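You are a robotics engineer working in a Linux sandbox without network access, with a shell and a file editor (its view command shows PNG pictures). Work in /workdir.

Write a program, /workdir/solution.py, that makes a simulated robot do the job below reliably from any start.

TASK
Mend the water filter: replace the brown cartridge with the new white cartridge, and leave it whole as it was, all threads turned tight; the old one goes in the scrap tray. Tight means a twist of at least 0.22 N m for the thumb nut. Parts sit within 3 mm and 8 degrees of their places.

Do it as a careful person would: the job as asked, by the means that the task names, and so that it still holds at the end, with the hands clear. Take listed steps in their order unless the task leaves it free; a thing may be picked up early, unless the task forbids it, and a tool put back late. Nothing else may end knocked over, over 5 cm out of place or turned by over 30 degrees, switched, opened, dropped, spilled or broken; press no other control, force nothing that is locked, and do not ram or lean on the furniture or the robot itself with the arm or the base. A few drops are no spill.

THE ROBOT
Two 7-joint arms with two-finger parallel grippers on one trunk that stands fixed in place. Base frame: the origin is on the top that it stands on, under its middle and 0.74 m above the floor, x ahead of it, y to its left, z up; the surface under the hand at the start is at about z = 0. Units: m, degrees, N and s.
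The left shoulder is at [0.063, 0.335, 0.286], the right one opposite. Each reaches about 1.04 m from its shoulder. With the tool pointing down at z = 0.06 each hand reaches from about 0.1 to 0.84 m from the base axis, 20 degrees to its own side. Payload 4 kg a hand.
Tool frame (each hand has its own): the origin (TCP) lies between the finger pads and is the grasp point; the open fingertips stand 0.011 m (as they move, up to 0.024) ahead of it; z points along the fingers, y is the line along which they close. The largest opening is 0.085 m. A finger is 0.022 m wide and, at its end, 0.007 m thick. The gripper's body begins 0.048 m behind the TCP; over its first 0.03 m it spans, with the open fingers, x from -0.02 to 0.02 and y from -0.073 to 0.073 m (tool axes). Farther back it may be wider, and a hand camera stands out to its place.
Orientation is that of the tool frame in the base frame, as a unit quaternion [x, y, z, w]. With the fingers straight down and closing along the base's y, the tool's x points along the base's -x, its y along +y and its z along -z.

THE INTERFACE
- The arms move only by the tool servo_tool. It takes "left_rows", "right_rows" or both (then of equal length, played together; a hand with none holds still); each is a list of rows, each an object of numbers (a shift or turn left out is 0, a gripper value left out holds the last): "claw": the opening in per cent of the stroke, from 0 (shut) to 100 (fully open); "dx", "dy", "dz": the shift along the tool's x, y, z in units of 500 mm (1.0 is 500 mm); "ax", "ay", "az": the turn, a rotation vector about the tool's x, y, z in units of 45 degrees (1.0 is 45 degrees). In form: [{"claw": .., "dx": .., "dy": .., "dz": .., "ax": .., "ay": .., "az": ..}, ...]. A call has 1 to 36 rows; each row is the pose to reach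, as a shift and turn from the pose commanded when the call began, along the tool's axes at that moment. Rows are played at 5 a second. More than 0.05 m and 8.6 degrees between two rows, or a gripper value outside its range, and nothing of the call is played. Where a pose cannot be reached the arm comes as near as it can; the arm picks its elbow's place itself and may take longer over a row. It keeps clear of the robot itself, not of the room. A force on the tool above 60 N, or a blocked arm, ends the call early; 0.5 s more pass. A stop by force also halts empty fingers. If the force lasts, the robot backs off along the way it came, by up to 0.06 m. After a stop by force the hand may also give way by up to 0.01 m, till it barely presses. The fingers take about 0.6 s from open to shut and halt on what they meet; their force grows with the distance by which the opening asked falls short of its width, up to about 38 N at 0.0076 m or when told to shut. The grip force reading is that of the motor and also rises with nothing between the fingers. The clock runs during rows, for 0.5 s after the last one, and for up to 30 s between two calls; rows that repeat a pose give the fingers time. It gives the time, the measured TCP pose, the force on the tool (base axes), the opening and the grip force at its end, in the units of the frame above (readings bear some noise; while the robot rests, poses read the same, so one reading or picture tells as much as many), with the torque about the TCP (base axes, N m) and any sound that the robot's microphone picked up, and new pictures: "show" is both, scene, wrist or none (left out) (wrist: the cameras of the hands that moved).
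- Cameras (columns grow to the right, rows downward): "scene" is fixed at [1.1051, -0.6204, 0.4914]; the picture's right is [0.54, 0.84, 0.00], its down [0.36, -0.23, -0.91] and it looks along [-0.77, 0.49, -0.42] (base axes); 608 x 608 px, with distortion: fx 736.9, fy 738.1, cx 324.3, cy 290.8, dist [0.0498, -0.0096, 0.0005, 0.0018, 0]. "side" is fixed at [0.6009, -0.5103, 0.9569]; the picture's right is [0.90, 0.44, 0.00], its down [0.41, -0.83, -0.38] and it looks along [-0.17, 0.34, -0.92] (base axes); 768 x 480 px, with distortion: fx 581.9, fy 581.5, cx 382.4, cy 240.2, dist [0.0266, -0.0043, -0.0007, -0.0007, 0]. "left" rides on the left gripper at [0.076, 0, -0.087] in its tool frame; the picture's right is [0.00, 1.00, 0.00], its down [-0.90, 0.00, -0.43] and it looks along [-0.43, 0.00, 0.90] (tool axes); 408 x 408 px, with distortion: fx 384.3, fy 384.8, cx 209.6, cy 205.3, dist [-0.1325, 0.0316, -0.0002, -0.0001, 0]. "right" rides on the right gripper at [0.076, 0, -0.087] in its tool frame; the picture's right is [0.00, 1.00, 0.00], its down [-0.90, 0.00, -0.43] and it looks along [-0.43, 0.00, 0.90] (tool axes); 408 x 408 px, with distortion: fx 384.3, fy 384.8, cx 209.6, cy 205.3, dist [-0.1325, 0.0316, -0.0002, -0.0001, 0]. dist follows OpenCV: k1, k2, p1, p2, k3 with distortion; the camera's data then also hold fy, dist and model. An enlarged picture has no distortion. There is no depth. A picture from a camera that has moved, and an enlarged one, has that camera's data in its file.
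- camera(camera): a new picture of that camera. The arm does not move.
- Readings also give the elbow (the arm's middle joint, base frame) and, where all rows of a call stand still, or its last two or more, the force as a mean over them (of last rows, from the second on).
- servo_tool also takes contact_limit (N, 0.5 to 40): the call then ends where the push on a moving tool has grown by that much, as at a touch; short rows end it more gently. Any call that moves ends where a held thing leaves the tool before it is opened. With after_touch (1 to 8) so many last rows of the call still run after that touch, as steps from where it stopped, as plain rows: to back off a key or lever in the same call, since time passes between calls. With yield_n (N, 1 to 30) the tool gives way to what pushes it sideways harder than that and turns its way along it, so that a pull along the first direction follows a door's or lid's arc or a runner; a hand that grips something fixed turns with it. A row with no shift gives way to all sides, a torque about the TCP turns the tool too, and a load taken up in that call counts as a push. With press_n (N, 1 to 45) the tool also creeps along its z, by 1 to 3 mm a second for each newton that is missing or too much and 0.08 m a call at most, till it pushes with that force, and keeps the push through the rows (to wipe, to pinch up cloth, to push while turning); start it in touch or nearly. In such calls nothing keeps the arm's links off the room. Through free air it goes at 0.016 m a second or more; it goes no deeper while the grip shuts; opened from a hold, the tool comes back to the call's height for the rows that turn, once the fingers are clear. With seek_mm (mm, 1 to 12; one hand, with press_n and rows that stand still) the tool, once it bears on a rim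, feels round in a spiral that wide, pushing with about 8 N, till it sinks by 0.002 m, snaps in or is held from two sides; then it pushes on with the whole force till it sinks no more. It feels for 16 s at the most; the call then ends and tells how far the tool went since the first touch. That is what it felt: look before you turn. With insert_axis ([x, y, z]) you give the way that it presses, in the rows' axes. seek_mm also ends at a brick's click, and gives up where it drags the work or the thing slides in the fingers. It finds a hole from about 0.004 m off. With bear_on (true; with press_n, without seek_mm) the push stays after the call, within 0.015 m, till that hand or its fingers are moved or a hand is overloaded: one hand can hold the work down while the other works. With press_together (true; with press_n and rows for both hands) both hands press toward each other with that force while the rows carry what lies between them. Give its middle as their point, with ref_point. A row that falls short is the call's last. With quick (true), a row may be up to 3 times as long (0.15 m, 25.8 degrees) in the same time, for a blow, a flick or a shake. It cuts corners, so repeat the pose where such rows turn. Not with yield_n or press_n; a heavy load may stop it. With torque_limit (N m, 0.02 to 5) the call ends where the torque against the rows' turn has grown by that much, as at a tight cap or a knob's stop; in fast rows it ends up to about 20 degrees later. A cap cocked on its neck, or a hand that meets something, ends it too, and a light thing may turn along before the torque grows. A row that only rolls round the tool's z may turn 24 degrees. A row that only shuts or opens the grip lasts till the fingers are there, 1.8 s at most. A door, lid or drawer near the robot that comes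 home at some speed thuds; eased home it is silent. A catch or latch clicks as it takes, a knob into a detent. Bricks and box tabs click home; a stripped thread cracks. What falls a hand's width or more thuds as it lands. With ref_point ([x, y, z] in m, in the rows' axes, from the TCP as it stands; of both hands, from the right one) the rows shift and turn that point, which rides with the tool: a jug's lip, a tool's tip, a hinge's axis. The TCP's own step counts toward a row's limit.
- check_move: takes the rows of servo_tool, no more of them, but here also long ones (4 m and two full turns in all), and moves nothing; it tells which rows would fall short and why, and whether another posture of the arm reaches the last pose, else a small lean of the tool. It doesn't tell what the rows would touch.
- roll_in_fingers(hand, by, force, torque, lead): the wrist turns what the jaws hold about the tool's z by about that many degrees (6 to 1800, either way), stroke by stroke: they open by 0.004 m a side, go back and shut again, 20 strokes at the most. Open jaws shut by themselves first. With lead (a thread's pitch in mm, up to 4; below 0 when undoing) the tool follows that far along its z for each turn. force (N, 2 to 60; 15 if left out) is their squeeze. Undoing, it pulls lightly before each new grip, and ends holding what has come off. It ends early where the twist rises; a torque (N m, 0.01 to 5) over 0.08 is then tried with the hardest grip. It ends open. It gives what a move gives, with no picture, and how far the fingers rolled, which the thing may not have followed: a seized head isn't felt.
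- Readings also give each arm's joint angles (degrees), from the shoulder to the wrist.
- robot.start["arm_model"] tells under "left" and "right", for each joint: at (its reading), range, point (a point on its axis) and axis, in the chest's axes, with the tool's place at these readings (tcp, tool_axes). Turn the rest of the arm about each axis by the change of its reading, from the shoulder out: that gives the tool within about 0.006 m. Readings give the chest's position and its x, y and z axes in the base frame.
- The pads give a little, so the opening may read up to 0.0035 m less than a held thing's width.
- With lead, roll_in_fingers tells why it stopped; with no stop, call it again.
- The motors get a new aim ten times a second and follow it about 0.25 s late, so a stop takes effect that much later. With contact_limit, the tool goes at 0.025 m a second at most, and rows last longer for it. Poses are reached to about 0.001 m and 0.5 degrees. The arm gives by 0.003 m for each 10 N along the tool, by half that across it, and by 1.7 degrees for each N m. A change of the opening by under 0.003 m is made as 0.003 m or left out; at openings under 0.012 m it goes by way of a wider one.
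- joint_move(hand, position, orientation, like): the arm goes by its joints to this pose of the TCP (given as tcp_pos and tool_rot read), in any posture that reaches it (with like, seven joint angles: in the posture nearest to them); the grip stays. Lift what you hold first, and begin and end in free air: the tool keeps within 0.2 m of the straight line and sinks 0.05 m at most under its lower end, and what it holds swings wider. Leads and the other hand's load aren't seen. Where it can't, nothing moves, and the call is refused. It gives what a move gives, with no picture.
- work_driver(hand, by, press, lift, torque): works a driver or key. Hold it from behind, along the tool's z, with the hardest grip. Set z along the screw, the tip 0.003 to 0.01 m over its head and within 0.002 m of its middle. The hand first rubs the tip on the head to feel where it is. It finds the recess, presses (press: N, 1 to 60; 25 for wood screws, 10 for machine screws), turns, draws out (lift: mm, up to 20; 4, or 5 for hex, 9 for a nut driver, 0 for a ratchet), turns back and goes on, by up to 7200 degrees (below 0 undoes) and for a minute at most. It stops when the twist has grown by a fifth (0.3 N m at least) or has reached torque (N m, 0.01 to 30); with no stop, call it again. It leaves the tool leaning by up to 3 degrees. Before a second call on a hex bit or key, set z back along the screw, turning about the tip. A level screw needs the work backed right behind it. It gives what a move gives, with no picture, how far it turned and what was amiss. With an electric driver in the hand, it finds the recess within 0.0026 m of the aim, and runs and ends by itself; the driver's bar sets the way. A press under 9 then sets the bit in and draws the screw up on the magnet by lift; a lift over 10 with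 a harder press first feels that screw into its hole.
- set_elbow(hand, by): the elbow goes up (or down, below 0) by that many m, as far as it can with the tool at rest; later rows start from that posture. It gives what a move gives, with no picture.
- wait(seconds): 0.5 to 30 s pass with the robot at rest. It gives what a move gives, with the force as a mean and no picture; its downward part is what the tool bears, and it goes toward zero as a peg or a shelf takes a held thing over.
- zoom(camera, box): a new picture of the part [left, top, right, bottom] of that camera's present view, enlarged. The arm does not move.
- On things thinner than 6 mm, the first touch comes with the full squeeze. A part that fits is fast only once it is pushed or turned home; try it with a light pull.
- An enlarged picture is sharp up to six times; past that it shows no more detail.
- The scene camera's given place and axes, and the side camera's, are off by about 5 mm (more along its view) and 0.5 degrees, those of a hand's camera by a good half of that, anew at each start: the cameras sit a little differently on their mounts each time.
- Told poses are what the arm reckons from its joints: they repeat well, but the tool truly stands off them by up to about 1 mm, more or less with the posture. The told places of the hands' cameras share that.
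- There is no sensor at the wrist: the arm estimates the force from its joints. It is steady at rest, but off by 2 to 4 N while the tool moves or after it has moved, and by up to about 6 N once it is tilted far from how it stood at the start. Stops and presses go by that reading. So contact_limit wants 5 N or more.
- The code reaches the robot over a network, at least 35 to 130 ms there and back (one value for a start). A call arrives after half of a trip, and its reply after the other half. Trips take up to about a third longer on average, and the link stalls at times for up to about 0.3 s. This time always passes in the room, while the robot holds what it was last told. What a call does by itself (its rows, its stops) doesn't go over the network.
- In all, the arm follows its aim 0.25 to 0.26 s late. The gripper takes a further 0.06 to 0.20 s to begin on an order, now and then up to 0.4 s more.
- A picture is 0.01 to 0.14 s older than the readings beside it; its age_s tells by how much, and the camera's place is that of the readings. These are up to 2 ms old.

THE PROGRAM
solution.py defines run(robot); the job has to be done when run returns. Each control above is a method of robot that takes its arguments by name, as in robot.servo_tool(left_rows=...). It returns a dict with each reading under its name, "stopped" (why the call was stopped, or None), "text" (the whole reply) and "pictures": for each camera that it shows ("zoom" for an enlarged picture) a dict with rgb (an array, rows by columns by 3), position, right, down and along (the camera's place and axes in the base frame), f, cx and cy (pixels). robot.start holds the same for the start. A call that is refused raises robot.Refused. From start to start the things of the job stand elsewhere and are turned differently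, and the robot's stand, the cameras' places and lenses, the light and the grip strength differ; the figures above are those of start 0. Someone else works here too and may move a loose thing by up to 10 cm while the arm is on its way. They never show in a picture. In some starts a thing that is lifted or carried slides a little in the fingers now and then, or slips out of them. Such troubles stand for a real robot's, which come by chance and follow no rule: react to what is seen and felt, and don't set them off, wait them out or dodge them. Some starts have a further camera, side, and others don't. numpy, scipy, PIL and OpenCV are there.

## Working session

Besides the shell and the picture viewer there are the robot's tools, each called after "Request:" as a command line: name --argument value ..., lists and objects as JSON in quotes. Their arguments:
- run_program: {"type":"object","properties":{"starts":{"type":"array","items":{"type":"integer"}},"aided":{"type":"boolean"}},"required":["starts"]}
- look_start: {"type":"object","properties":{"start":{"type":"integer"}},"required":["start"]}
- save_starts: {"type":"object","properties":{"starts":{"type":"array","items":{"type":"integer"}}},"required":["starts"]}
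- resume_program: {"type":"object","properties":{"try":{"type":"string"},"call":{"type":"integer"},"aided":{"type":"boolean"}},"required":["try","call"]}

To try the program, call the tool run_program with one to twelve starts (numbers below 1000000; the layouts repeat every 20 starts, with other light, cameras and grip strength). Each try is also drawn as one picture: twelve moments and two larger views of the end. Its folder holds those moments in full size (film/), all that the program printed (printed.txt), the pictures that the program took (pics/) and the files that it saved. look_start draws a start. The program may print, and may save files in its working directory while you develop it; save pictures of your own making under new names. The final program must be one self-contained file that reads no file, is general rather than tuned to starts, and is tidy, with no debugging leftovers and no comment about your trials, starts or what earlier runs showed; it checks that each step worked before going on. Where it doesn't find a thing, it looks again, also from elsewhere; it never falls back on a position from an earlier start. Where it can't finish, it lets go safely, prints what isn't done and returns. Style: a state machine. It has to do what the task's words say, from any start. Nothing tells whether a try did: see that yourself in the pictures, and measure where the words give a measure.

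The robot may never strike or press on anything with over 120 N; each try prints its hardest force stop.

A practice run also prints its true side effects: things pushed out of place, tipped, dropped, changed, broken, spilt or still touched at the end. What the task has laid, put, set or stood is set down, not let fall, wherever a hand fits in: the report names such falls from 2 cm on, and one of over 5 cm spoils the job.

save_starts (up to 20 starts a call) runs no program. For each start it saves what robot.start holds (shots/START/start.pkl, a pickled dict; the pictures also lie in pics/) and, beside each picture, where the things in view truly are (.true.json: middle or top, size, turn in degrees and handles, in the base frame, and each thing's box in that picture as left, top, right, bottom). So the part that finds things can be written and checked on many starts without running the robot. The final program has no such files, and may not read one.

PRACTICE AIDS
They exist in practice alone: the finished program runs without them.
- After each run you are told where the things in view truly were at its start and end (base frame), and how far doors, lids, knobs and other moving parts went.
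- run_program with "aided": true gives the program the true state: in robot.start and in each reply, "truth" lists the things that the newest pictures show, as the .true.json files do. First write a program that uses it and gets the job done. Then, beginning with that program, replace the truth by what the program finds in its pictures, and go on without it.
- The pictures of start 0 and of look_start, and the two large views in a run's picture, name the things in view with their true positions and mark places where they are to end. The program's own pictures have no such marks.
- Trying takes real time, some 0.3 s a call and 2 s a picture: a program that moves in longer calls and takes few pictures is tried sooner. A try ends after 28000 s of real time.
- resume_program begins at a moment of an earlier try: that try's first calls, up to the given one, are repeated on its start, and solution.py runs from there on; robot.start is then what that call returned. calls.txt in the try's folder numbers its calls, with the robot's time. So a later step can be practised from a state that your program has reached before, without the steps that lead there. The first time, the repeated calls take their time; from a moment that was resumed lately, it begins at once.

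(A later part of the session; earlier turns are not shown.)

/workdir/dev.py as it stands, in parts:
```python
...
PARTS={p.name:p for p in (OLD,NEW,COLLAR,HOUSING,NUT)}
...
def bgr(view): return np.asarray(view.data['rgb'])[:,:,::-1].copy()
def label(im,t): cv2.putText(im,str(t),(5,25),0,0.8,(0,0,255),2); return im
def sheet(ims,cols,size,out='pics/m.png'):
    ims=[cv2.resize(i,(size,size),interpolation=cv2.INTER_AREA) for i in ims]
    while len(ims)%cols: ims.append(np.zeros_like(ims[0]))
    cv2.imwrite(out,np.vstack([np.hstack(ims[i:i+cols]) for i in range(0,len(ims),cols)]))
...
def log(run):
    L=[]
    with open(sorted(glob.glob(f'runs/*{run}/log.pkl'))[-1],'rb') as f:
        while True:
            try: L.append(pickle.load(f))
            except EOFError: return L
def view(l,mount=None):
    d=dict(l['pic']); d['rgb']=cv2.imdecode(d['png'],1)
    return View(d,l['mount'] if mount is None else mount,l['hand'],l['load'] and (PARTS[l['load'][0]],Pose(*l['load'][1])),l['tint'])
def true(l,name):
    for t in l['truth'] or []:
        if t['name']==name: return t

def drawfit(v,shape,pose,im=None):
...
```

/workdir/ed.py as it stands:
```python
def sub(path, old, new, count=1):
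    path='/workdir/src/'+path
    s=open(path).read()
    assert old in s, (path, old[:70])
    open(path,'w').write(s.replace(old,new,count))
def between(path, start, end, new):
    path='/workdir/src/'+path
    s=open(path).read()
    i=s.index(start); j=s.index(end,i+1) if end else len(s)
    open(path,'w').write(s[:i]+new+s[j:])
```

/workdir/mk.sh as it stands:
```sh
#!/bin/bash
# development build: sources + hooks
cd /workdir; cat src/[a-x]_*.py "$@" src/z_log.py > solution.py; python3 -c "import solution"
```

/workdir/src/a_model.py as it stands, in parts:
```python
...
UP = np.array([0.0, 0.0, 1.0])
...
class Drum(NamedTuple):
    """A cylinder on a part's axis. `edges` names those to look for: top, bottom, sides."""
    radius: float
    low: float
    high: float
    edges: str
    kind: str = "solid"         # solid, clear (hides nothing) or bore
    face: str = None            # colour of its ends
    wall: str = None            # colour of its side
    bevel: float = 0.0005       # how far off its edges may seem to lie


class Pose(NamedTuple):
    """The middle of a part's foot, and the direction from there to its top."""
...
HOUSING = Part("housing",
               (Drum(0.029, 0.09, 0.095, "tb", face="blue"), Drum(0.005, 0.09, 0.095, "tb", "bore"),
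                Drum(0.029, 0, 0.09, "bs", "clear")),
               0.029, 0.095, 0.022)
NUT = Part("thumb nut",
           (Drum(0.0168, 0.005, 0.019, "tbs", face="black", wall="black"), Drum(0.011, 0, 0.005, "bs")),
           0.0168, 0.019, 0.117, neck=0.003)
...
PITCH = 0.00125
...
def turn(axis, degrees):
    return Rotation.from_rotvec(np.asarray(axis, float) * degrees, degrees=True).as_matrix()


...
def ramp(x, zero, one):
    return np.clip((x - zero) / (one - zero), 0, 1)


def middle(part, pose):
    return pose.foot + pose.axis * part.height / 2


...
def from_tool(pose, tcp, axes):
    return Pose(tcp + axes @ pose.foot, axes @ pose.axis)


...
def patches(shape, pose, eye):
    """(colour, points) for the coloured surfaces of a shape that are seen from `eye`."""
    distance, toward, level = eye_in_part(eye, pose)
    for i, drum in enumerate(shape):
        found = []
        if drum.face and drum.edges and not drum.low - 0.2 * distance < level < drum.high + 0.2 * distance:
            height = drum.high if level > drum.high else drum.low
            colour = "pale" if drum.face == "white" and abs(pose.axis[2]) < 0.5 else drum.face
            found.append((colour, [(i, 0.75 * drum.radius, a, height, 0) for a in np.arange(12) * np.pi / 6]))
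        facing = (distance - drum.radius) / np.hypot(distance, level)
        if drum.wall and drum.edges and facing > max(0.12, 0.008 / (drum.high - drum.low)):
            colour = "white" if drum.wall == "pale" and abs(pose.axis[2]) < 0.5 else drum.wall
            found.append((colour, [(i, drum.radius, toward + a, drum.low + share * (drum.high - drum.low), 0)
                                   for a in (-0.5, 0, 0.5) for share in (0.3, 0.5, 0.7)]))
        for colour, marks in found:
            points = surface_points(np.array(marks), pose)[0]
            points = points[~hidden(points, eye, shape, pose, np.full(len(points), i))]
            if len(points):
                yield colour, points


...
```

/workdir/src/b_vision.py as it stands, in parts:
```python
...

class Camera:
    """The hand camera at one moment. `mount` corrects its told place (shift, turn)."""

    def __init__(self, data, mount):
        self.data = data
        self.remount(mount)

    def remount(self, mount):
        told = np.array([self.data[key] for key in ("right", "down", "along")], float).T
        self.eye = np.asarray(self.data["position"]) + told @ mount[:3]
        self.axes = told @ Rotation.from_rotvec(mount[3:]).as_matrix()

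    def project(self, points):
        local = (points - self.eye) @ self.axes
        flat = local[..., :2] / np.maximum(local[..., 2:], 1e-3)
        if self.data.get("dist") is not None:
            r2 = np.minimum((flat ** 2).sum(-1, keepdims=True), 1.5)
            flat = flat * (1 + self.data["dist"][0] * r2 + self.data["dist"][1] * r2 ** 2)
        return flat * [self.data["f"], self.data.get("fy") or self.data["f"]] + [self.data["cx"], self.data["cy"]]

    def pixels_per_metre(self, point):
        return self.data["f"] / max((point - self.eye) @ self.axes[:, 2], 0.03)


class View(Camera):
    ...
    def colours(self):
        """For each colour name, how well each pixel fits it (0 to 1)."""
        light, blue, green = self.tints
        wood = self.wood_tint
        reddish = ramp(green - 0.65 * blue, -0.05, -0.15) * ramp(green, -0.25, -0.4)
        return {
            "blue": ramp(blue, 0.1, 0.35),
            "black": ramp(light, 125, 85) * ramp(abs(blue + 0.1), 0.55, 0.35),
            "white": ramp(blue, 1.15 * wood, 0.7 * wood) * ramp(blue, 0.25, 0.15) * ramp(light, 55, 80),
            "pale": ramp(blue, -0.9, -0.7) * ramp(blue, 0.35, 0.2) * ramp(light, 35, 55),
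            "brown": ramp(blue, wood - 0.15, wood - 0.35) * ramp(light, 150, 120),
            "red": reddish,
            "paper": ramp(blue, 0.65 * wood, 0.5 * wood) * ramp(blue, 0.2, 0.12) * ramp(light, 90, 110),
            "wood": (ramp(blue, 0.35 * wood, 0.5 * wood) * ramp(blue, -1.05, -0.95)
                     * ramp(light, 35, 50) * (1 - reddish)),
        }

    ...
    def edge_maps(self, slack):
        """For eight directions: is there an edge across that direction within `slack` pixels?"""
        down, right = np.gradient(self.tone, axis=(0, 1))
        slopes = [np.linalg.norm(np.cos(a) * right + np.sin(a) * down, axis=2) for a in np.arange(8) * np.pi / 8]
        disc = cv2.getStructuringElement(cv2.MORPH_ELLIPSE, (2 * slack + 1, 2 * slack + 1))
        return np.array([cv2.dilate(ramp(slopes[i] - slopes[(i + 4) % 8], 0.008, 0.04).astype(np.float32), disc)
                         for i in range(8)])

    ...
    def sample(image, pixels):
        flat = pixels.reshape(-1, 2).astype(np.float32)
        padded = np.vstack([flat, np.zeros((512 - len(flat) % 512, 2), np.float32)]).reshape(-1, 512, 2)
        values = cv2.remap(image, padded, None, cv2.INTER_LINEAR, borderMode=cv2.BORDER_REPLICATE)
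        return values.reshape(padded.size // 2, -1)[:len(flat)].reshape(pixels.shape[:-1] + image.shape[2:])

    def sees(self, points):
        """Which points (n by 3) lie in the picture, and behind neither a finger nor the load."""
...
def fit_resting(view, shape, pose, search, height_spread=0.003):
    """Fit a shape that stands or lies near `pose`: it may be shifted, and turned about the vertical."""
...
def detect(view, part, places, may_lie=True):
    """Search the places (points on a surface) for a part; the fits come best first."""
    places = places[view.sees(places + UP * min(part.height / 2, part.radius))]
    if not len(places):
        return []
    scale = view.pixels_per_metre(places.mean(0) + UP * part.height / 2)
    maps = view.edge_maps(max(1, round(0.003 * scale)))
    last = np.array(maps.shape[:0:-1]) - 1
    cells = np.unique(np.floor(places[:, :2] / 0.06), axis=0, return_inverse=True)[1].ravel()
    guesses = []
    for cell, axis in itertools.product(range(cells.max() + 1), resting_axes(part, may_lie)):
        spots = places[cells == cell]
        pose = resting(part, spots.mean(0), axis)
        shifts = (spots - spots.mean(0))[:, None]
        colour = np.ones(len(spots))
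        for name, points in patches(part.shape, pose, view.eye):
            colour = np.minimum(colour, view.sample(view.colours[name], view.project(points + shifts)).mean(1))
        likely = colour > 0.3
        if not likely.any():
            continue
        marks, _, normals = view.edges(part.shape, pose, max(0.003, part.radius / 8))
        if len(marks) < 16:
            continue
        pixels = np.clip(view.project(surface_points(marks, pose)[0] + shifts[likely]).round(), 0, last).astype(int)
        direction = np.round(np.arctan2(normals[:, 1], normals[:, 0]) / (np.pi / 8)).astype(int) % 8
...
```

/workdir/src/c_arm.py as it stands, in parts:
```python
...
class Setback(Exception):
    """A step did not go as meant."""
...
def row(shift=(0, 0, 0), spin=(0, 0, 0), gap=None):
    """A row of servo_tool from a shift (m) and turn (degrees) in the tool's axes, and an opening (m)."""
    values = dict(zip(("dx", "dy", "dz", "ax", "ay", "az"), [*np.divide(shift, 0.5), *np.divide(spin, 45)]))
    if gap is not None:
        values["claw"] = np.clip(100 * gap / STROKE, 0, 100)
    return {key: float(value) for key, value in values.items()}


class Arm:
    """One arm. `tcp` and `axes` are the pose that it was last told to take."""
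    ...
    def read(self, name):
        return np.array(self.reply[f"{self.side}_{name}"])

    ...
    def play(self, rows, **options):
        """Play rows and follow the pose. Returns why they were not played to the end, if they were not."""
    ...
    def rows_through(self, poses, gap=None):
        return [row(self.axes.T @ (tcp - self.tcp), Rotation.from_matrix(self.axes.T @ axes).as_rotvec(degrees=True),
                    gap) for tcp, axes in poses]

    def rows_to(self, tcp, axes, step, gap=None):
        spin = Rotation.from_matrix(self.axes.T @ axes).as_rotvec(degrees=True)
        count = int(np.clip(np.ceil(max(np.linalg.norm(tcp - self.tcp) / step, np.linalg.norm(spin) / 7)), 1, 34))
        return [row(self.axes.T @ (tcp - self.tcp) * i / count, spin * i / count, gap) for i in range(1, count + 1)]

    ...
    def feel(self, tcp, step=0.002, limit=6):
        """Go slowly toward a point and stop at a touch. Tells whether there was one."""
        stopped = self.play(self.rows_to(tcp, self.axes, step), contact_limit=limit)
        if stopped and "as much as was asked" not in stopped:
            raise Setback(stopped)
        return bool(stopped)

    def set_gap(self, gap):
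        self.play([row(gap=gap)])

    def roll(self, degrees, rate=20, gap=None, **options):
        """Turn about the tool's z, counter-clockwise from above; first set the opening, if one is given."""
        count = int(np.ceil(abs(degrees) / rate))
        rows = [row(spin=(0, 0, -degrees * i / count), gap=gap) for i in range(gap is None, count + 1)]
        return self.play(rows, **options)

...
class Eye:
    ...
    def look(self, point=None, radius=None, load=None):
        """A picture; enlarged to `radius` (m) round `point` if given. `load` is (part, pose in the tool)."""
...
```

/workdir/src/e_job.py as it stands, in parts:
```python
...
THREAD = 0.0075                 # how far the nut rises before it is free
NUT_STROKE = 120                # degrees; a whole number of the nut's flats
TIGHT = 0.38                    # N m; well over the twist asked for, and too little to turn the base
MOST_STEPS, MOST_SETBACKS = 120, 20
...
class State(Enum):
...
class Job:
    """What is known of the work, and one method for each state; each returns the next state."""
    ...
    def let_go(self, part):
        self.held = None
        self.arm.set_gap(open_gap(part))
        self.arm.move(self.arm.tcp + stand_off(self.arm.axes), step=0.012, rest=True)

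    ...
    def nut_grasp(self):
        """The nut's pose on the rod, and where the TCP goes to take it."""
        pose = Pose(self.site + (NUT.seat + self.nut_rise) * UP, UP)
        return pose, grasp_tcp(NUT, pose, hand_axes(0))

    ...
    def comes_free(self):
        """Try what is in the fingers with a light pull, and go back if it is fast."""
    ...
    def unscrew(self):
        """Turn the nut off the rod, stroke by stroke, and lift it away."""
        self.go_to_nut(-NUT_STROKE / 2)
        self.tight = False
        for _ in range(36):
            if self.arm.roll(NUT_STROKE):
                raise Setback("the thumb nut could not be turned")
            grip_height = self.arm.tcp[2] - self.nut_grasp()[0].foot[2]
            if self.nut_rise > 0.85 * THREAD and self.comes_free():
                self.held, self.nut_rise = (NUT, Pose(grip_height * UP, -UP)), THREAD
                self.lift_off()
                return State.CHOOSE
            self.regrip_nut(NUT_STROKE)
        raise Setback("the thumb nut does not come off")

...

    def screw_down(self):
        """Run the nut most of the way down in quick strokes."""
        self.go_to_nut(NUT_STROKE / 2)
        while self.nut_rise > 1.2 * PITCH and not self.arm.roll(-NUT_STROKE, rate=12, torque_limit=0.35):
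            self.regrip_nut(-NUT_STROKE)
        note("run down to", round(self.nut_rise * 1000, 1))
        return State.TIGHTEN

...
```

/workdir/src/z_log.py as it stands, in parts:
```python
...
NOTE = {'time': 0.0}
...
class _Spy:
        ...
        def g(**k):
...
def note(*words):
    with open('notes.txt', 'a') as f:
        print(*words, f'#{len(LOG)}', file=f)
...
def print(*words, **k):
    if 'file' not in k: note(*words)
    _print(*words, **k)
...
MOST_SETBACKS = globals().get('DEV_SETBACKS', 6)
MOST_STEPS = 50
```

```bash
cd /workdir && cat > x1.py <<'E'

def _probe(self, tag):
    self.look()
    T = {t['name']: t for t in NOTE['truth']}
    note(tag, self.arm.read('tcp_pos') * 1000, 'F', self.arm.read('contact_force'), 'T', self.arm.read('torque'), 'gap', self.arm.gap,
         *[(n[:6], np.round(np.array(T[n]['centre']) * 1000, 1).tolist(), round(T[n]['yaw']), round(T[n].get('tilt', 0), 1)) for n in ('filter base', 'thumb nut') if n in T])
def start_nut(self):
    _probe(self, 'begin')
    r = self.arm.roll(60, rate=10, torque_limit=0.35)
    _probe(self, r)
    free = self.comes_free()
    _probe(self, f'pulled {free}')
    for k in range(6):
        if free:
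            self.arm.feel(self.arm.tcp - 0.012 * UP, 0.0015)
            _probe(self, 'down')
        r = self.arm.roll(-30 * (k % 3), rate=10, torque_limit=0.35) if k % 3 else None
        r = self.arm.roll(60, rate=10, torque_limit=0.35)
        _probe(self, r)
        free = self.comes_free()
        _probe(self, f'pulled {free}')
        if free and k % 2: self.arm.roll(-80)
    return State.END
Job.start_nut = start_nut
E
./mk.sh x_resume.py x1.py
```

```text
(no output)
```

Request:
resume_program --try "018_start141" --call 378 --aided true

```text
start 141: the program ran to its end; ended at 581 s after 46 calls; force stops 0; side effects: wf knob is still touched; picture: runs/021_start141/film.png
truly, at the start (base frame, m): filter base middle [0.5, -0.207, 0.065], turned -41.0 degrees; white cartridge middle [0.722, -0.104, 0.048], turned 136.0 degrees; sealing collar middle [0.499, -0.215, 0.105], turned -41.0 degrees; filter housing middle [0.499, -0.215, 0.07], turned -41.0 degrees; thumb nut middle [0.499, -0.215, 0.127], turned -41.0 degrees; brown cartridge middle [0.499, -0.215, 0.06], turned -41.0 degrees; scrap top [0.287, -0.079, 0.004], turned 6.0 degrees; filter leaflet middle [0.533, 0.112, 0.133], turned 0.0 degrees; small blue board middle [0.765, -0.114, 0.005], turned 1.0 degrees; teal shorts middle [0.524, 0.322, 0.031], its own corners (two of the hem, then the upper outer ends) [[0.491, 0.269, 0.001], [0.591, 0.23, 0.001], [0.593, 0.406, 0.001], [0.462, 0.349, 0.002]], the middle of its top edge [0.439, 0.407, 0.001], 20% lying open; scrap tray middle [0.287, -0.079, 0.015], turned 6.0 degrees; drip hose middle [0.83, 0.025, 0.003]; drip hose middle [0.83, 0.078, 0.003]
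truly, at the end (base frame, m): filter base middle [0.499, -0.21, 0.065], turned -21.0 degrees; white cartridge middle [0.501, -0.217, 0.06], turned 147.0 degrees; sealing collar middle [0.5, -0.216, 0.105], turned -17.0 degrees; filter housing middle [0.501, -0.217, 0.07], turned -21.0 degrees; thumb nut middle [0.502, -0.211, 0.146], turned -129.0 degrees; brown cartridge middle [0.284, -0.077, 0.042], turned -4.0 degrees; scrap top [0.287, -0.079, 0.004], turned 6.0 degrees; scrap tray middle [0.287, -0.079, 0.015], turned 6.0 degrees; small blue board middle [0.765, -0.114, 0.005], turned 1.0 degrees; filter leaflet middle [0.533, 0.112, 0.133], turned 0.0 degrees; teal shorts middle [0.524, 0.322, 0.031], its own corners (two of the hem, then the upper outer ends) [[0.491, 0.269, 0.001], [0.591, 0.23, 0.001], [0.593, 0.406, 0.001], [0.462, 0.349, 0.002]], the middle of its top edge [0.439, 0.407, 0.001], 20% lying open; drip hose middle [0.83, 0.025, 0.003]
```

```bash
cd /workdir && cat runs/$(ls runs | tail -1)/notes.txt | sed -e 's/stopped in row \(.\) (right hand): the/R\1/' -e 's/the commanded pose is now the measured one//' | cut -c1-300
```

```text
[0] START_NUT call 378 #0
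begin [ 500.7 -214.2  152.5] F [-2.6 -1.   2.1] T [ 0.18 -0.01  0.21] gap 0.0336 ('filter', [500.0, -208.0, 65.0], -41, 0) ('thumb ', [499.0, -215.0, 134.0], -23, 0) #1
   stopped: R3 torque grew by the amount asked;  #1
R3 torque grew by the amount asked;  [ 501.5 -215.1  152.6] F [-2.8 -3.2  1.8] T [0.04 0.13 0.04] gap 0.0329 ('filter', [499.0, -210.0, 65.0], -35, 0) ('thumb ', [498.0, -217.0, 134.0], -23, 0) #2
pull True 0.0 7.5 #2
pulled False [ 501.5 -215.   152.6] F [-2.8 -2.4  1.1] T [-0.19 -0.01  0.01] gap 0.0329 ('filter', [499.0, -210.0, 65.0], -35, 0) ('thumb ', [498.0, -217.0, 134.0], -23, 0) #3
   stopped: R3 torque grew by the amount asked;  #3
R3 torque grew by the amount asked;  [ 503.1 -214.1  152.4] F [1.4 0.6 0.4] T [-0.06 -0.15  0.07] gap 0.0329 ('filter', [499.0, -210.0, 65.0], -21, 0) ('thumb ', [500.0, -217.0, 134.0], -10, 0) #4
pull True 0.0 7.5 #4
pulled False [ 503.1 -214.1  152.4] F [2.4 1.2 0.6] T [-0.04 -0.14  0.07] gap 0.0329 ('filter', [499.0, -210.0, 65.0], -21, 0) ('thumb ', [500.0, -217.0, 134.0], -10, 0) #5
None [ 501.8 -213.3  152.9] F [-1.   2.1  0.5] T [ 0.25 -0.08  0.07] gap 0.0329 ('filter', [499.0, -210.0, 65.0], -21, 0) ('thumb ', [500.0, -217.0, 135.0], 20, 1) #6
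pull False 7.0 7.5 #6
pulled True [ 502.2 -214.5  159.8] F [-0.5 -0.5 -0.3] T [ 0.19  0.17 -0.06] gap 0.0329 ('filter', [499.0, -210.0, 65.0], -21, 0) ('thumb ', [501.0, -218.0, 142.0], 20, 1) #7
down [ 502.1 -214.5  157.3] F [-2.1  0.2  1.9] T [ 0.03 -0.17  0.07] gap 0.0329 ('filter', [499.0, -210.0, 65.0], -21, 0) ('thumb ', [499.0, -214.0, 139.0], -60, 1) #8
None [ 502.5 -215.   157.8] F [ 0.3 -0.2  1.4] T [0.2  0.19 0.02] gap 0.0329 ('filter', [499.0, -210.0, 65.0], -21, 0) ('thumb ', [499.0, -214.0, 140.0], -59, 1) #9
pull False 7.0 7.5 #9
pulled True [ 502.9 -214.6  164.1] F [-1.1  0.1  0.9] T [0.17 0.   0.06] gap 0.0329 ('filter', [499.0, -210.0, 65.0], -21, 0) ('thumb ', [499.0, -214.0, 146.0], -59, 1) #10
down [ 501.6 -214.6  156.6] F [-1.  -1.4  1.6] T [0.28 0.09 0.13] gap 0.0329 ('filter', [499.0, -210.0, 65.0], -21, 0) ('thumb ', [498.0, -214.0, 139.0], -59, 1) #11
None [ 503.1 -214.2  156.5] F [-0.1  0.2  0.7] T [0.02 0.   0.12] gap 0.0329 ('filter', [499.0, -210.0, 65.0], -21, 0) ('thumb ', [501.0, -217.0, 139.0], 1, 1) #12
pull False 7.0 7.5 #12
pulled True [ 502.3 -214.1  163.3] F [ 0.6 -1.2 -1.1] T [ 0.09  0.06 -0.03] gap 0.0329 ('filter', [499.0, -210.0, 65.0], -21, 0) ('thumb ', [500.0, -217.0, 146.0], 1, 1) #13
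down [ 502.3 -214.6  156.7] F [-1.4 -0.4  2.2] T [0.01 0.06 0.04] gap 0.0329 ('filter', [499.0, -210.0, 65.0], -21, 0) ('thumb ', [500.0, -213.0, 139.0], -78, 1) #14
None [ 502.7 -213.8  156.6] F [-0.6 -1.4  0.9] T [ 0.24  0.09 -0.01] gap 0.0329 ('filter', [499.0, -210.0, 65.0], -21, 0) ('thumb ', [499.0, -214.0, 139.0], -49, 0) #15
pull False 7.0 7.5 #15
pulled True [ 502.6 -213.9  163.7] F [-0.8 -0.4  0.8] T [0.08 0.11 0.03] gap 0.0329 ('filter', [499.0, -210.0, 65.0], -21, 0) ('thumb ', [499.0, -214.0, 146.0], -49, 0) #16
down [ 502.5 -214.1  156.6] F [-0.5  0.1  1.1] T [0.04 0.21 0.11] gap 0.0329 ('filter', [499.0, -210.0, 65.0], -21, 0) ('thumb ', [499.0, -214.0, 139.0], -49, 0) #17
None [ 502.3 -214.6  156.6] F [-0.3 -2.   0.2] T [ 0.35 -0.06 -0.06] gap 0.0329 ('filter', [499.0, -210.0, 65.0], -21, 0) ('thumb ', [499.0, -215.0, 139.0], -49, 1) #18
pull False 7.0 7.5 #18
pulled True [ 502.6 -214.1  164.2] F [-1.5  0.1  0.4] T [ 0.01  0.01 -0.03] gap 0.0329 ('filter', [499.0, -210.0, 65.0], -21, 0) ('thumb ', [499.0, -214.0, 146.0], -49, 1) #19
```

```bash
cd /workdir && cat > t16.py <<'E'
from dev import *
L=log('018_start149')
ims=[]
for i in range(49,74):
    l=L[i]
    if 'views_from' in l['tag'] or i in (51,62,72,73):
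        v=view(l); t=true(l,'filter housing')
        print(i+1,l['tag'],t and (t['centre'],t['yaw'],t.get('tilt')))
        ims.append(label(bgr(v),i+1))
sheet(ims,4,330)
E
python3 t16.py
```

```text
51 search/views_from/look ([0.392, -0.321, 0.029], 32.0, 90)
52 find/search/look ([0.392, -0.321, 0.029], 32.0, 90)
53 search/views_from/look ([0.392, -0.321, 0.029], 32.0, 90)
57 search/views_from/look ([0.392, -0.321, 0.029], 32.0, 90)
61 search/views_from/look ([0.392, -0.321, 0.029], 32.0, 90)
63 find/search/look ([0.392, -0.321, 0.029], 32.0, 90)
65 search/views_from/look ([0.392, -0.321, 0.029], 32.0, 90)
68 search/views_from/look ([0.392, -0.321, 0.029], 32.0, 90)
72 search/views_from/look ([0.392, -0.321, 0.029], 32.0, 90)
73 find/search/look ([0.392, -0.321, 0.029], 32.0, 90)
74 hooked/fetch/look ([0.392, -0.321, 0.029], 32.0, 90)
```

View /workdir/pics/m.png

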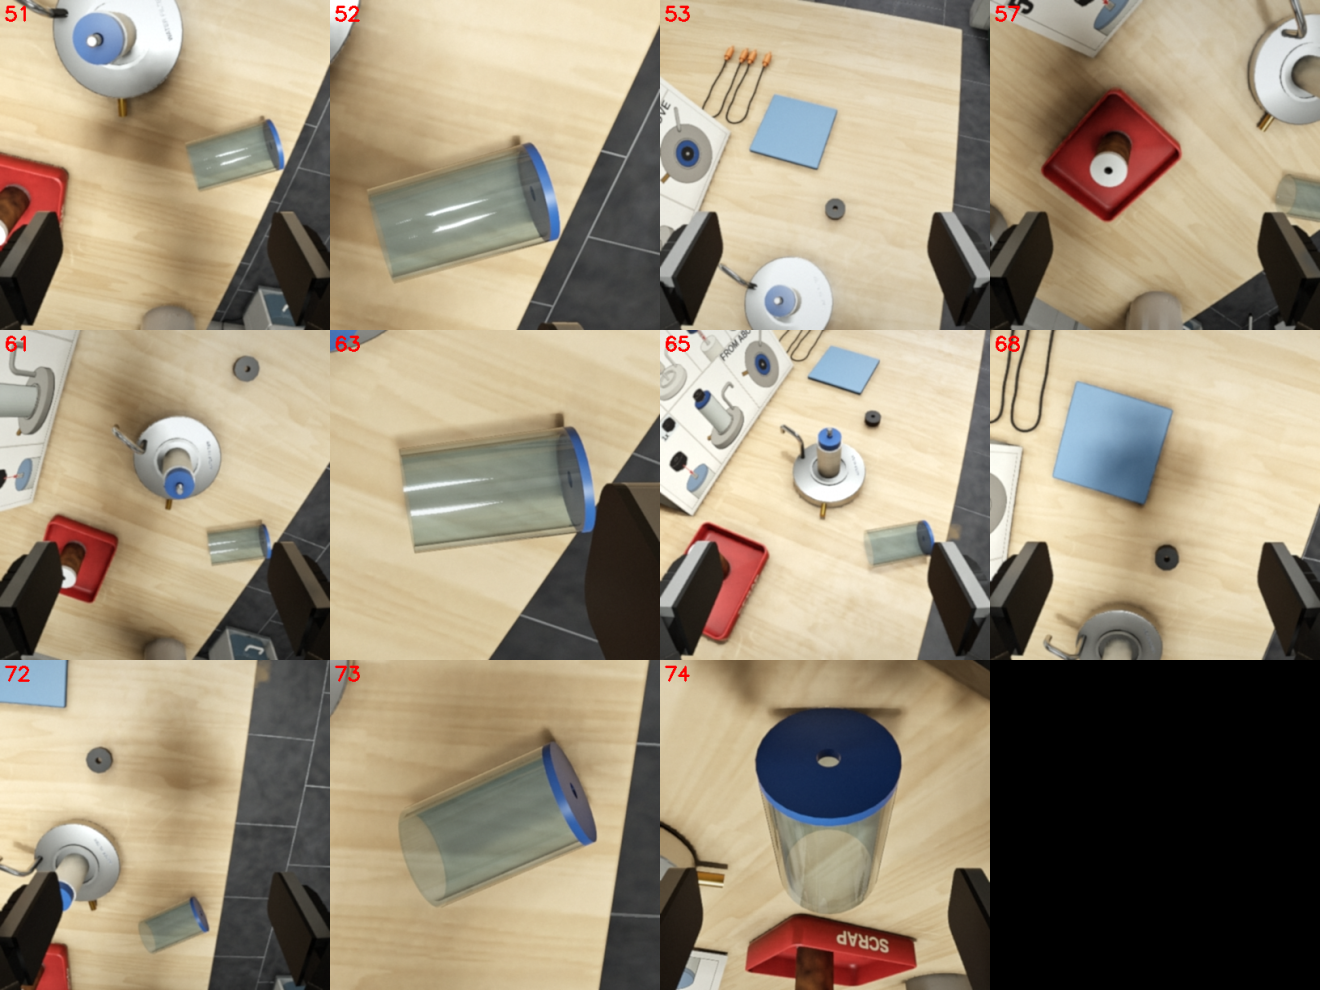

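```bash
cd /workdir && cat > t16.py <<'E'
from dev import *
L=log('018_start149')
ax=np.array([0.53,-0.85,0]); c=np.array([0.3925,-0.3215,0.029])
pose=Pose(c-ax*0.0475,ax)
ims=[]
for i in (51,52,61,63,65,72,73,74):
    v=view(L[i-1]); f=fit_resting(v,HOUSING.shape,pose,0.004,0.002)
    print(i,middle(HOUSING,f.pose)*1000,f.pose.axis,round(f.edges,2),round(f.colour,2))
    ims.append(label(drawfit(v,HOUSING.shape,f.pose),i))
sheet(ims,4,330)
# wall tints
for run in sorted(glob.glob('runs/01[48]_*')):
    L=log(run[5:]); out=[]
    for l in L:
        t=true(l,'filter housing')
        if t and t['centre'][2]<0.05 and t.get('tilt',0)<5 and l['tint']:
            v=view(l); c=np.array(t['centre'])
            pts=np.array([c+[0,0,z] for z in (-0.035,-0.025,-0.015)])
            pts=pts[v.sees(pts)]
            if len(pts)==3:
                px=v.project(pts); li,b,g=[v.sample(x,px).mean() for x in v.tints]
                out.append((li,b,g,v.sample(v.colours['wood'],px).mean()))
    if out:
        v=view(L[2]); li,b,g=v.tints; w=v.colours['wood']>0.9
        out=np.array(out); print(run,len(out),'wood',np.median(b[w]).round(2),np.median(g[w]).round(2),'| min',out.min(0),'med',np.median(out,0),'max',out.max(0))
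E
python3 t16.py
```

```text
51 [ 393.39 -320.72   28.51] [ 0.53 -0.85  0.  ] 0.73 1.0
52 [ 393.69 -320.47   29.91] [ 0.53 -0.85  0.  ] 0.89 1.0
61 [ 391.57 -319.94   29.33] [ 0.54 -0.84  0.  ] 0.61 0.17
63 [ 393.08 -319.28   30.19] [ 0.53 -0.85  0.  ] 0.77 0.0
65 [ 393.74 -320.22   29.17] [ 0.52 -0.86  0.  ] 0.65 0.26
72 [ 394.86 -319.76   28.93] [ 0.52 -0.86  0.  ] 0.71 1.0
73 [ 393.6  -320.57   29.51] [ 0.53 -0.85  0.  ] 0.94 1.0
74 [ 392.82 -321.56   28.43] [ 0.53 -0.85  0.  ] 0.93 1.0
runs/014_start120 1 wood -0.29 -0.1 | min [46.03  1.09  0.49  0.  ] med [46.03  1.09  0.49  0.  ] max [46.03  1.09  0.49  0.  ]
runs/014_start124 1 wood -0.35 -0.12 | min [38.7   0.99  0.4   0.  ] med [38.7   0.99  0.4   0.  ] max [38.7   0.99  0.4   0.  ]
runs/014_start131 7 wood -0.29 -0.05 | min [24.36 -0.21  0.    0.  ] med [67.55 -0.06  0.03  0.  ] max [111.11   1.3    0.65   0.78]
runs/014_start135 1 wood -0.31 -0.09 | min [37.69  1.33  0.65  0.  ] med [37.69  1.33  0.65  0.  ] max [37.69  1.33  0.65  0.  ]
runs/018_start141 2 wood -0.31 -0.11 | min [57.68 -0.22 -0.1   0.  ] med [81.34  0.49  0.24  0.33] max [104.99   1.21   0.58   0.67]
runs/018_start143 4 wood -0.38 -0.15 | min [41.   -0.44 -0.16  0.  ] med [70.11  0.24  0.11  0.5 ] max [86.69  1.22  0.56  1.  ]
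runs/018_start148 2 wood -0.35 -0.12 | min [61.66 -0.37 -0.1   0.  ] med [91.41  0.36  0.22  0.5 ] max [121.15   1.09   0.54   1.  ]
runs/018_start149 7 wood -0.29 -0.09 | min [36.86 -0.23 -0.07  0.  ] med [59.62 -0.11 -0.    0.42] max [153.53   1.21   0.6    1.  ]
runs/018_start153 1 wood -0.27 -0.09 | min [48.79  1.25  0.62  0.  ] med [48.79  1.25  0.62  0.  ] max [48.79  1.25  0.62  0.  ]
runs/018_start156 1 wood -0.31 -0.11 | min [36.61  1.17  0.52  0.  ] med [36.61  1.17  0.52  0.  ] max [36.61  1.17  0.52  0.  ]
```

View /workdir/pics/m.png

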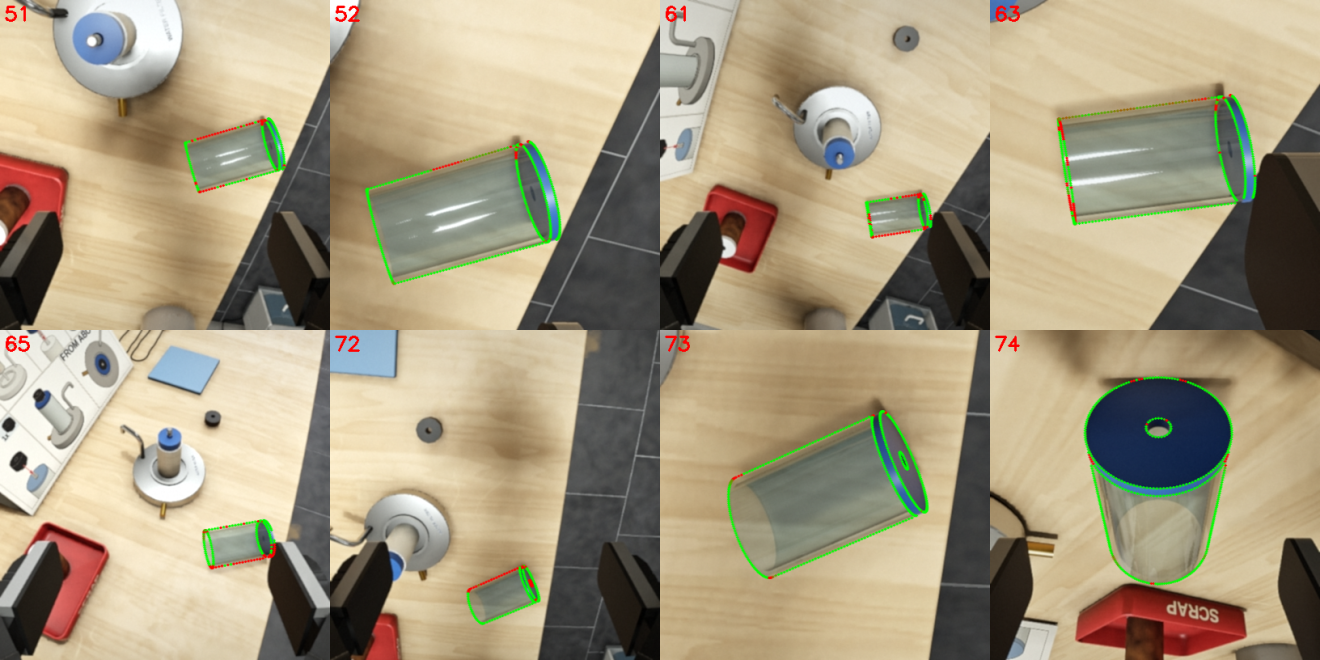

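```bash
cd /workdir && cat > p1.py <<'E'
from ed import *
sub('a_model.py','''    wall: str = None            # colour of its side
''','''    wall: str = None            # colour of its side
    under: str = None           # colour of its lower end, if that differs
''')
sub('a_model.py','''(Drum(0.029, 0.09, 0.095, "tb", face="blue"), Drum(0.005, 0.09, 0.095, "tb", "bore"),
                Drum(0.029, 0, 0.09, "bs", "clear")),''','''(Drum(0.029, 0.09, 0.095, "tb", face="blue", wall="blue", under="cool"),
                Drum(0.005, 0.09, 0.095, "tb", "bore"), Drum(0.029, 0, 0.09, "bs", "clear")),''')
sub('a_model.py','''not drum.low - 0.2 * distance < level < drum.high + 0.2 * distance:
            height = drum.high if level > drum.high else drum.low
            colour = "pale" if drum.face == "white" and abs(pose.axis[2]) < 0.5 else drum.face
''','''not drum.low - 0.35 * distance < level < drum.high + 0.35 * distance:
            height, colour = (drum.high, drum.face) if level > drum.high else (drum.low, drum.under or drum.face)
            colour = "pale" if colour == "white" and abs(pose.axis[2]) < 0.5 else colour
''')
sub('a_model.py','facing > max(0.12, 0.008 / (drum.high - drum.low))','facing > np.clip(0.008 / (drum.high - drum.low), 0.12, 0.75)')
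sub('b_vision.py','''            "black":''','''            "cool": ramp(blue, 0.6 * wood, 0.2 * wood),
            "black":''')
sub('b_vision.py','''    maps = view.edge_maps(max(1, round(0.003 * scale)))
''','''    slack = disc(max(1, round(0.003 * scale)))
    maps = view.edge_maps(slack)
    colours = {name: cv2.dilate(image.astype(np.float32), slack) for name, image in view.colours.items()}
''')
sub('b_vision.py','view.sample(view.colours[name], view.project(points + shifts))','view.sample(colours[name], view.project(points + shifts))')
sub('b_vision.py','''is there an edge across that direction within `slack` pixels?"""''','''is there an edge across that direction within the disc `slack`?"""''')
sub('b_vision.py','''        disc = cv2.getStructuringElement(cv2.MORPH_ELLIPSE, (2 * slack + 1, 2 * slack + 1))
''','')
sub('b_vision.py','.astype(np.float32), disc)','.astype(np.float32), slack)')
sub('b_vision.py','''class Camera:''','''def disc(radius):
    return cv2.getStructuringElement(cv2.MORPH_ELLIPSE, (2 * radius + 1, 2 * radius + 1))


class Camera:''')

between('e_job.py','    def start_nut(self):','    def screw_down(self):','''    def start_nut(self):
        """Turn the nut, which has just been set on the rod, about its own axis, and see that its thread has caught."""
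        pivot = from_tool(self.held[1], self.arm.tcp, self.arm.axes).foot
        swings = [turn(UP, -angle) for angle in np.linspace(0, NUT_STROKE, 17)[1:]]
        poses = [(pivot + swing @ (self.arm.tcp - pivot), swing @ self.arm.axes) for swing in swings]
        stiff = self.arm.play(self.arm.rows_through(poses), torque_limit=STIFF)
        note("start", self.arm.read("tcp_pos"), self.arm.read("contact_force"))
        if self.comes_free():
            raise Setback("the thumb nut has not caught its thread")
        self.stack.append(NUT)
        self.nut_rise = THREAD - PITCH * NUT_STROKE / 360 * (not stiff)
        self.let_go(NUT)
        return State.SCREW_DOWN

''')
sub('e_job.py','torque_limit=0.35','torque_limit=STIFF')
sub('e_job.py','''TIGHT = 0.38 ''','''STIFF = 0.35                    # N m; a nut that should run freely is not forced beyond this
TIGHT = 0.38 ''')
sub('e_job.py','''            if self.arm.roll(NUT_STROKE):
                raise Setback("the thumb nut could not be turned")
            grip_height = self.arm.tcp[2] - self.nut_grasp()[0].foot[2]
            if self.nut_rise > 0.85 * THREAD and self.comes_free():
''','''            nearly_off = self.nut_rise > 0.75 * THREAD
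            if self.arm.roll(NUT_STROKE, rate=12, torque_limit=STIFF) if nearly_off else self.arm.roll(NUT_STROKE):
                raise Setback("the thumb nut could not be turned")
            grip_height = self.arm.tcp[2] - self.nut_grasp()[0].foot[2]
            if nearly_off and self.comes_free():
''')
E
cp -r src src_v2; python3 p1.py; cat > t17.py <<'E'
# regression: detection of every resting part in every wide picture of the logs
from dev import *
NAMES={'housing':'filter housing'}
runs=sys.argv[1].split(','); parts=[PARTS[n] for n in PARTS if len(sys.argv)<3 or n in sys.argv[2].split(',')]
xs,ys=np.meshgrid(np.arange(0.06,1.0,0.004),np.arange(-0.41,0.06,0.004)); grid=np.stack([xs,ys,0*xs+0.003],-1).reshape(-1,3)
for run in runs:
    for i,l in enumerate(log(run)):
        if 'views_from' not in l['tag']: continue
        v=view(l)
        for p in parts:
            t=true(l,NAMES.get(p.name,p.name)); b=true(l,'filter base')
            if not t: continue
            c=np.array(t['centre'])
            if c[2]>0.058 or (b and np.linalg.norm(c[:2]-b['centre'][:2])<0.03) or not v.sees(c+np.array([[0,0,0],[.03,0,0],[-.03,0,0],[0,.03,0],[0,-.03,0]])).all(): continue
            t0=time.time(); fits=detect(v,p,grid)
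            rank=[k for k,f in enumerate(fits) if np.linalg.norm(middle(p,f.pose)-c)<0.015 and abs(abs(f.pose.axis[2])-abs(np.cos(np.radians(t.get('tilt',0)))))<0.3]
            wrong=[f for k,f in enumerate(fits) if k not in rank]
            print(run,i+1,p.name,'tilt',t.get('tilt'),'rank',rank[:1],rank and f'{fits[rank[0]].edges:.2f} {fits[rank[0]].colour:.2f}','wrong',wrong and f'{wrong[0].score:.2f}',f'{time.time()-t0:.1f}s')
E
python3 t17.py 018_start149,018_start143,018_start153,014_start131
```

```text
018_start149 1 white cartridge tilt 0 rank [0] 0.94 1.00 wrong 0.54 2.9s
018_start149 10 white cartridge tilt 0 rank [0] 0.92 1.00 wrong 0.53 3.2s
018_start149 51 housing tilt 90 rank [0] 0.70 1.00 wrong 0.65 1.5s
018_start149 53 thumb nut tilt 0 rank [0] 0.85 0.36 wrong 0.52 1.2s
018_start149 57 brown cartridge tilt 0 rank [0] 0.68 1.00 wrong 0.55 1.0s
018_start149 61 housing tilt 90 rank [0] 0.61 0.99 wrong 0.54 2.2s
018_start149 61 thumb nut tilt 0 rank [] [] wrong 0.55 1.6s
018_start149 65 housing tilt 90 rank [0] 0.65 0.84 wrong 0.29 3.9s
018_start149 65 thumb nut tilt 0 rank [0] 0.95 0.57 wrong 0.54 1.9s
018_start149 68 thumb nut tilt 0 rank [0] 0.75 1.00 wrong 0.45 1.3s
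018_start149 72 housing tilt 90 rank [0] 0.76 1.00 wrong 0.62 1.7s
018_start149 72 thumb nut tilt 0 rank [0] 0.88 0.62 wrong 0.41 1.1s
018_start149 95 brown cartridge tilt 0 rank [0] 0.65 1.00 wrong 0.49 0.9s
018_start143 1 white cartridge tilt 90 rank [0] 0.83 1.00 wrong 0.71 2.9s
018_start143 10 white cartridge tilt 90 rank [0] 0.92 1.00 wrong 0.47 3.2s
018_start143 50 housing tilt 0 rank [0] 0.69 1.00 wrong 0.48 1.3s
018_start143 50 thumb nut tilt 0 rank [0] 0.89 1.00 wrong 0.66 1.2s
018_start143 54 thumb nut tilt 0 rank [0] 0.91 0.59 wrong 0.58 1.4s
018_start143 56 brown cartridge tilt 0 rank [0] 0.76 1.00 wrong 0.57 1.0s
018_start143 59 brown cartridge tilt 0 rank [0] 0.73 1.00 wrong 0.60 1.2s
018_start143 59 thumb nut tilt 0 rank [0] 0.94 0.96 wrong 0.45 1.7s
018_start143 77 brown cartridge tilt 0 rank [0] 0.76 1.00 wrong 0.43 0.8s
018_start153 1 white cartridge tilt 0 rank [0] 0.89 1.00 wrong 0.67 2.5s
018_start153 3 white cartridge tilt 0 rank [0] 0.87 1.00 wrong 0.55 2.4s
018_start153 10 white cartridge tilt 0 rank [0] 0.85 1.00 wrong 0.71 3.0s
018_start153 14 thumb nut tilt 0 rank [0] 0.90 1.00 wrong 0.58 1.2s
018_start153 59 brown cartridge tilt 0 rank [0] 0.69 1.00 wrong 0.39 1.0s
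014_start131 1 white cartridge tilt 0 rank [0] 0.87 1.00 wrong 0.71 3.1s
014_start131 7 white cartridge tilt 0 rank [0] 0.93 1.00 wrong 0.53 5.0s
014_start131 14 white cartridge tilt 0 rank [0] 0.88 1.00 wrong 0.69 3.4s
014_start131 57 housing tilt 90 rank [0] 0.78 1.00 wrong 0.67 1.4s
```

```bash
cd /workdir && cat > p1.py <<'E'
from ed import *
sub('b_vision.py','''        return {
            "blue"''','''        cool = ramp(blue, 0.6 * wood, 0.2 * wood)
        sheen = ramp(light, 175, 145) * cool * ramp(blue, 0.3, 0.15)
        return {
            "blue"''')
sub('b_vision.py','''"cool": ramp(blue, 0.6 * wood, 0.2 * wood),''','''"cool": cool,''')
sub('b_vision.py','''"black": ramp(light, 125, 85) * ramp(abs(blue + 0.1), 0.55, 0.35),''','''"black": np.maximum(ramp(light, 125, 85) * ramp(abs(blue + 0.1), 0.55, 0.35), sheen),''')
sub('z_log.py','MOST_STEPS = 50',"MOST_STEPS = globals().get('DEV_STEPS', 50)")
E
python3 p1.py; python3 t17.py 018_start149,018_start143,018_start153 "thumb nut"
cat > x_drop.py <<'E'

# development: let parts fall now and then
DEV_SETBACKS, DEV_STEPS, TIME_LIMIT = 14, 100, 1900
_DROP = {'rng': None, 'job': None, 'n': 0}
_init, _move = Job.__init__, Arm.move
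def _init2(self, robot):
    _init(self, robot); _DROP['job'] = self
    _DROP['rng'] = np.random.default_rng(int(abs(self.arm.tcp).sum() * 1e5))
Job.__init__ = _init2
def _move2(self, tcp, axes=None, step=0.035, gap=None, rest=False):
    job = _DROP['job']
    if job and job.held and _DROP['n'] < 5 and np.linalg.norm(tcp - self.tcp) > 0.02 and _DROP['rng'].random() < 0.17:
        rows = self.rows_to(tcp, self.axes if axes is None else axes, step)
        k = int(_DROP['rng'].integers(0, len(rows))) + 1
        self.play(rows[:k])
        self.set_gap(2 * job.held[0].radius + 0.005); self.play([row()] * 2); self.set_gap(0)
        _DROP['n'] += 1
        note('DROP', job.held[0].name, self.tcp.round(3))
        raise Setback('dropped on purpose')
    return _move(self, tcp, axes, step, gap, rest)
Arm.move = _move2
E
./mk.sh x_drop.py
```

```text
018_start149 53 thumb nut tilt 0 rank [0] 0.83 1.00 wrong 0.52 1.5s
018_start149 61 thumb nut tilt 0 rank [0] 0.91 1.00 wrong 0.57 1.7s
018_start149 65 thumb nut tilt 0 rank [0] 0.95 0.69 wrong 0.72 1.9s
018_start149 68 thumb nut tilt 0 rank [0] 0.75 1.00 wrong 0.45 1.2s
018_start149 72 thumb nut tilt 0 rank [0] 0.88 1.00 wrong 0.42 1.2s
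018_start143 50 thumb nut tilt 0 rank [0] 0.89 1.00 wrong 0.66 1.0s
018_start143 54 thumb nut tilt 0 rank [0] 0.91 1.00 wrong 0.58 1.4s
018_start143 59 thumb nut tilt 0 rank [0] 0.94 1.00 wrong 0.45 1.8s
018_start153 14 thumb nut tilt 0 rank [0] 0.90 1.00 wrong 0.58 1.2s
```

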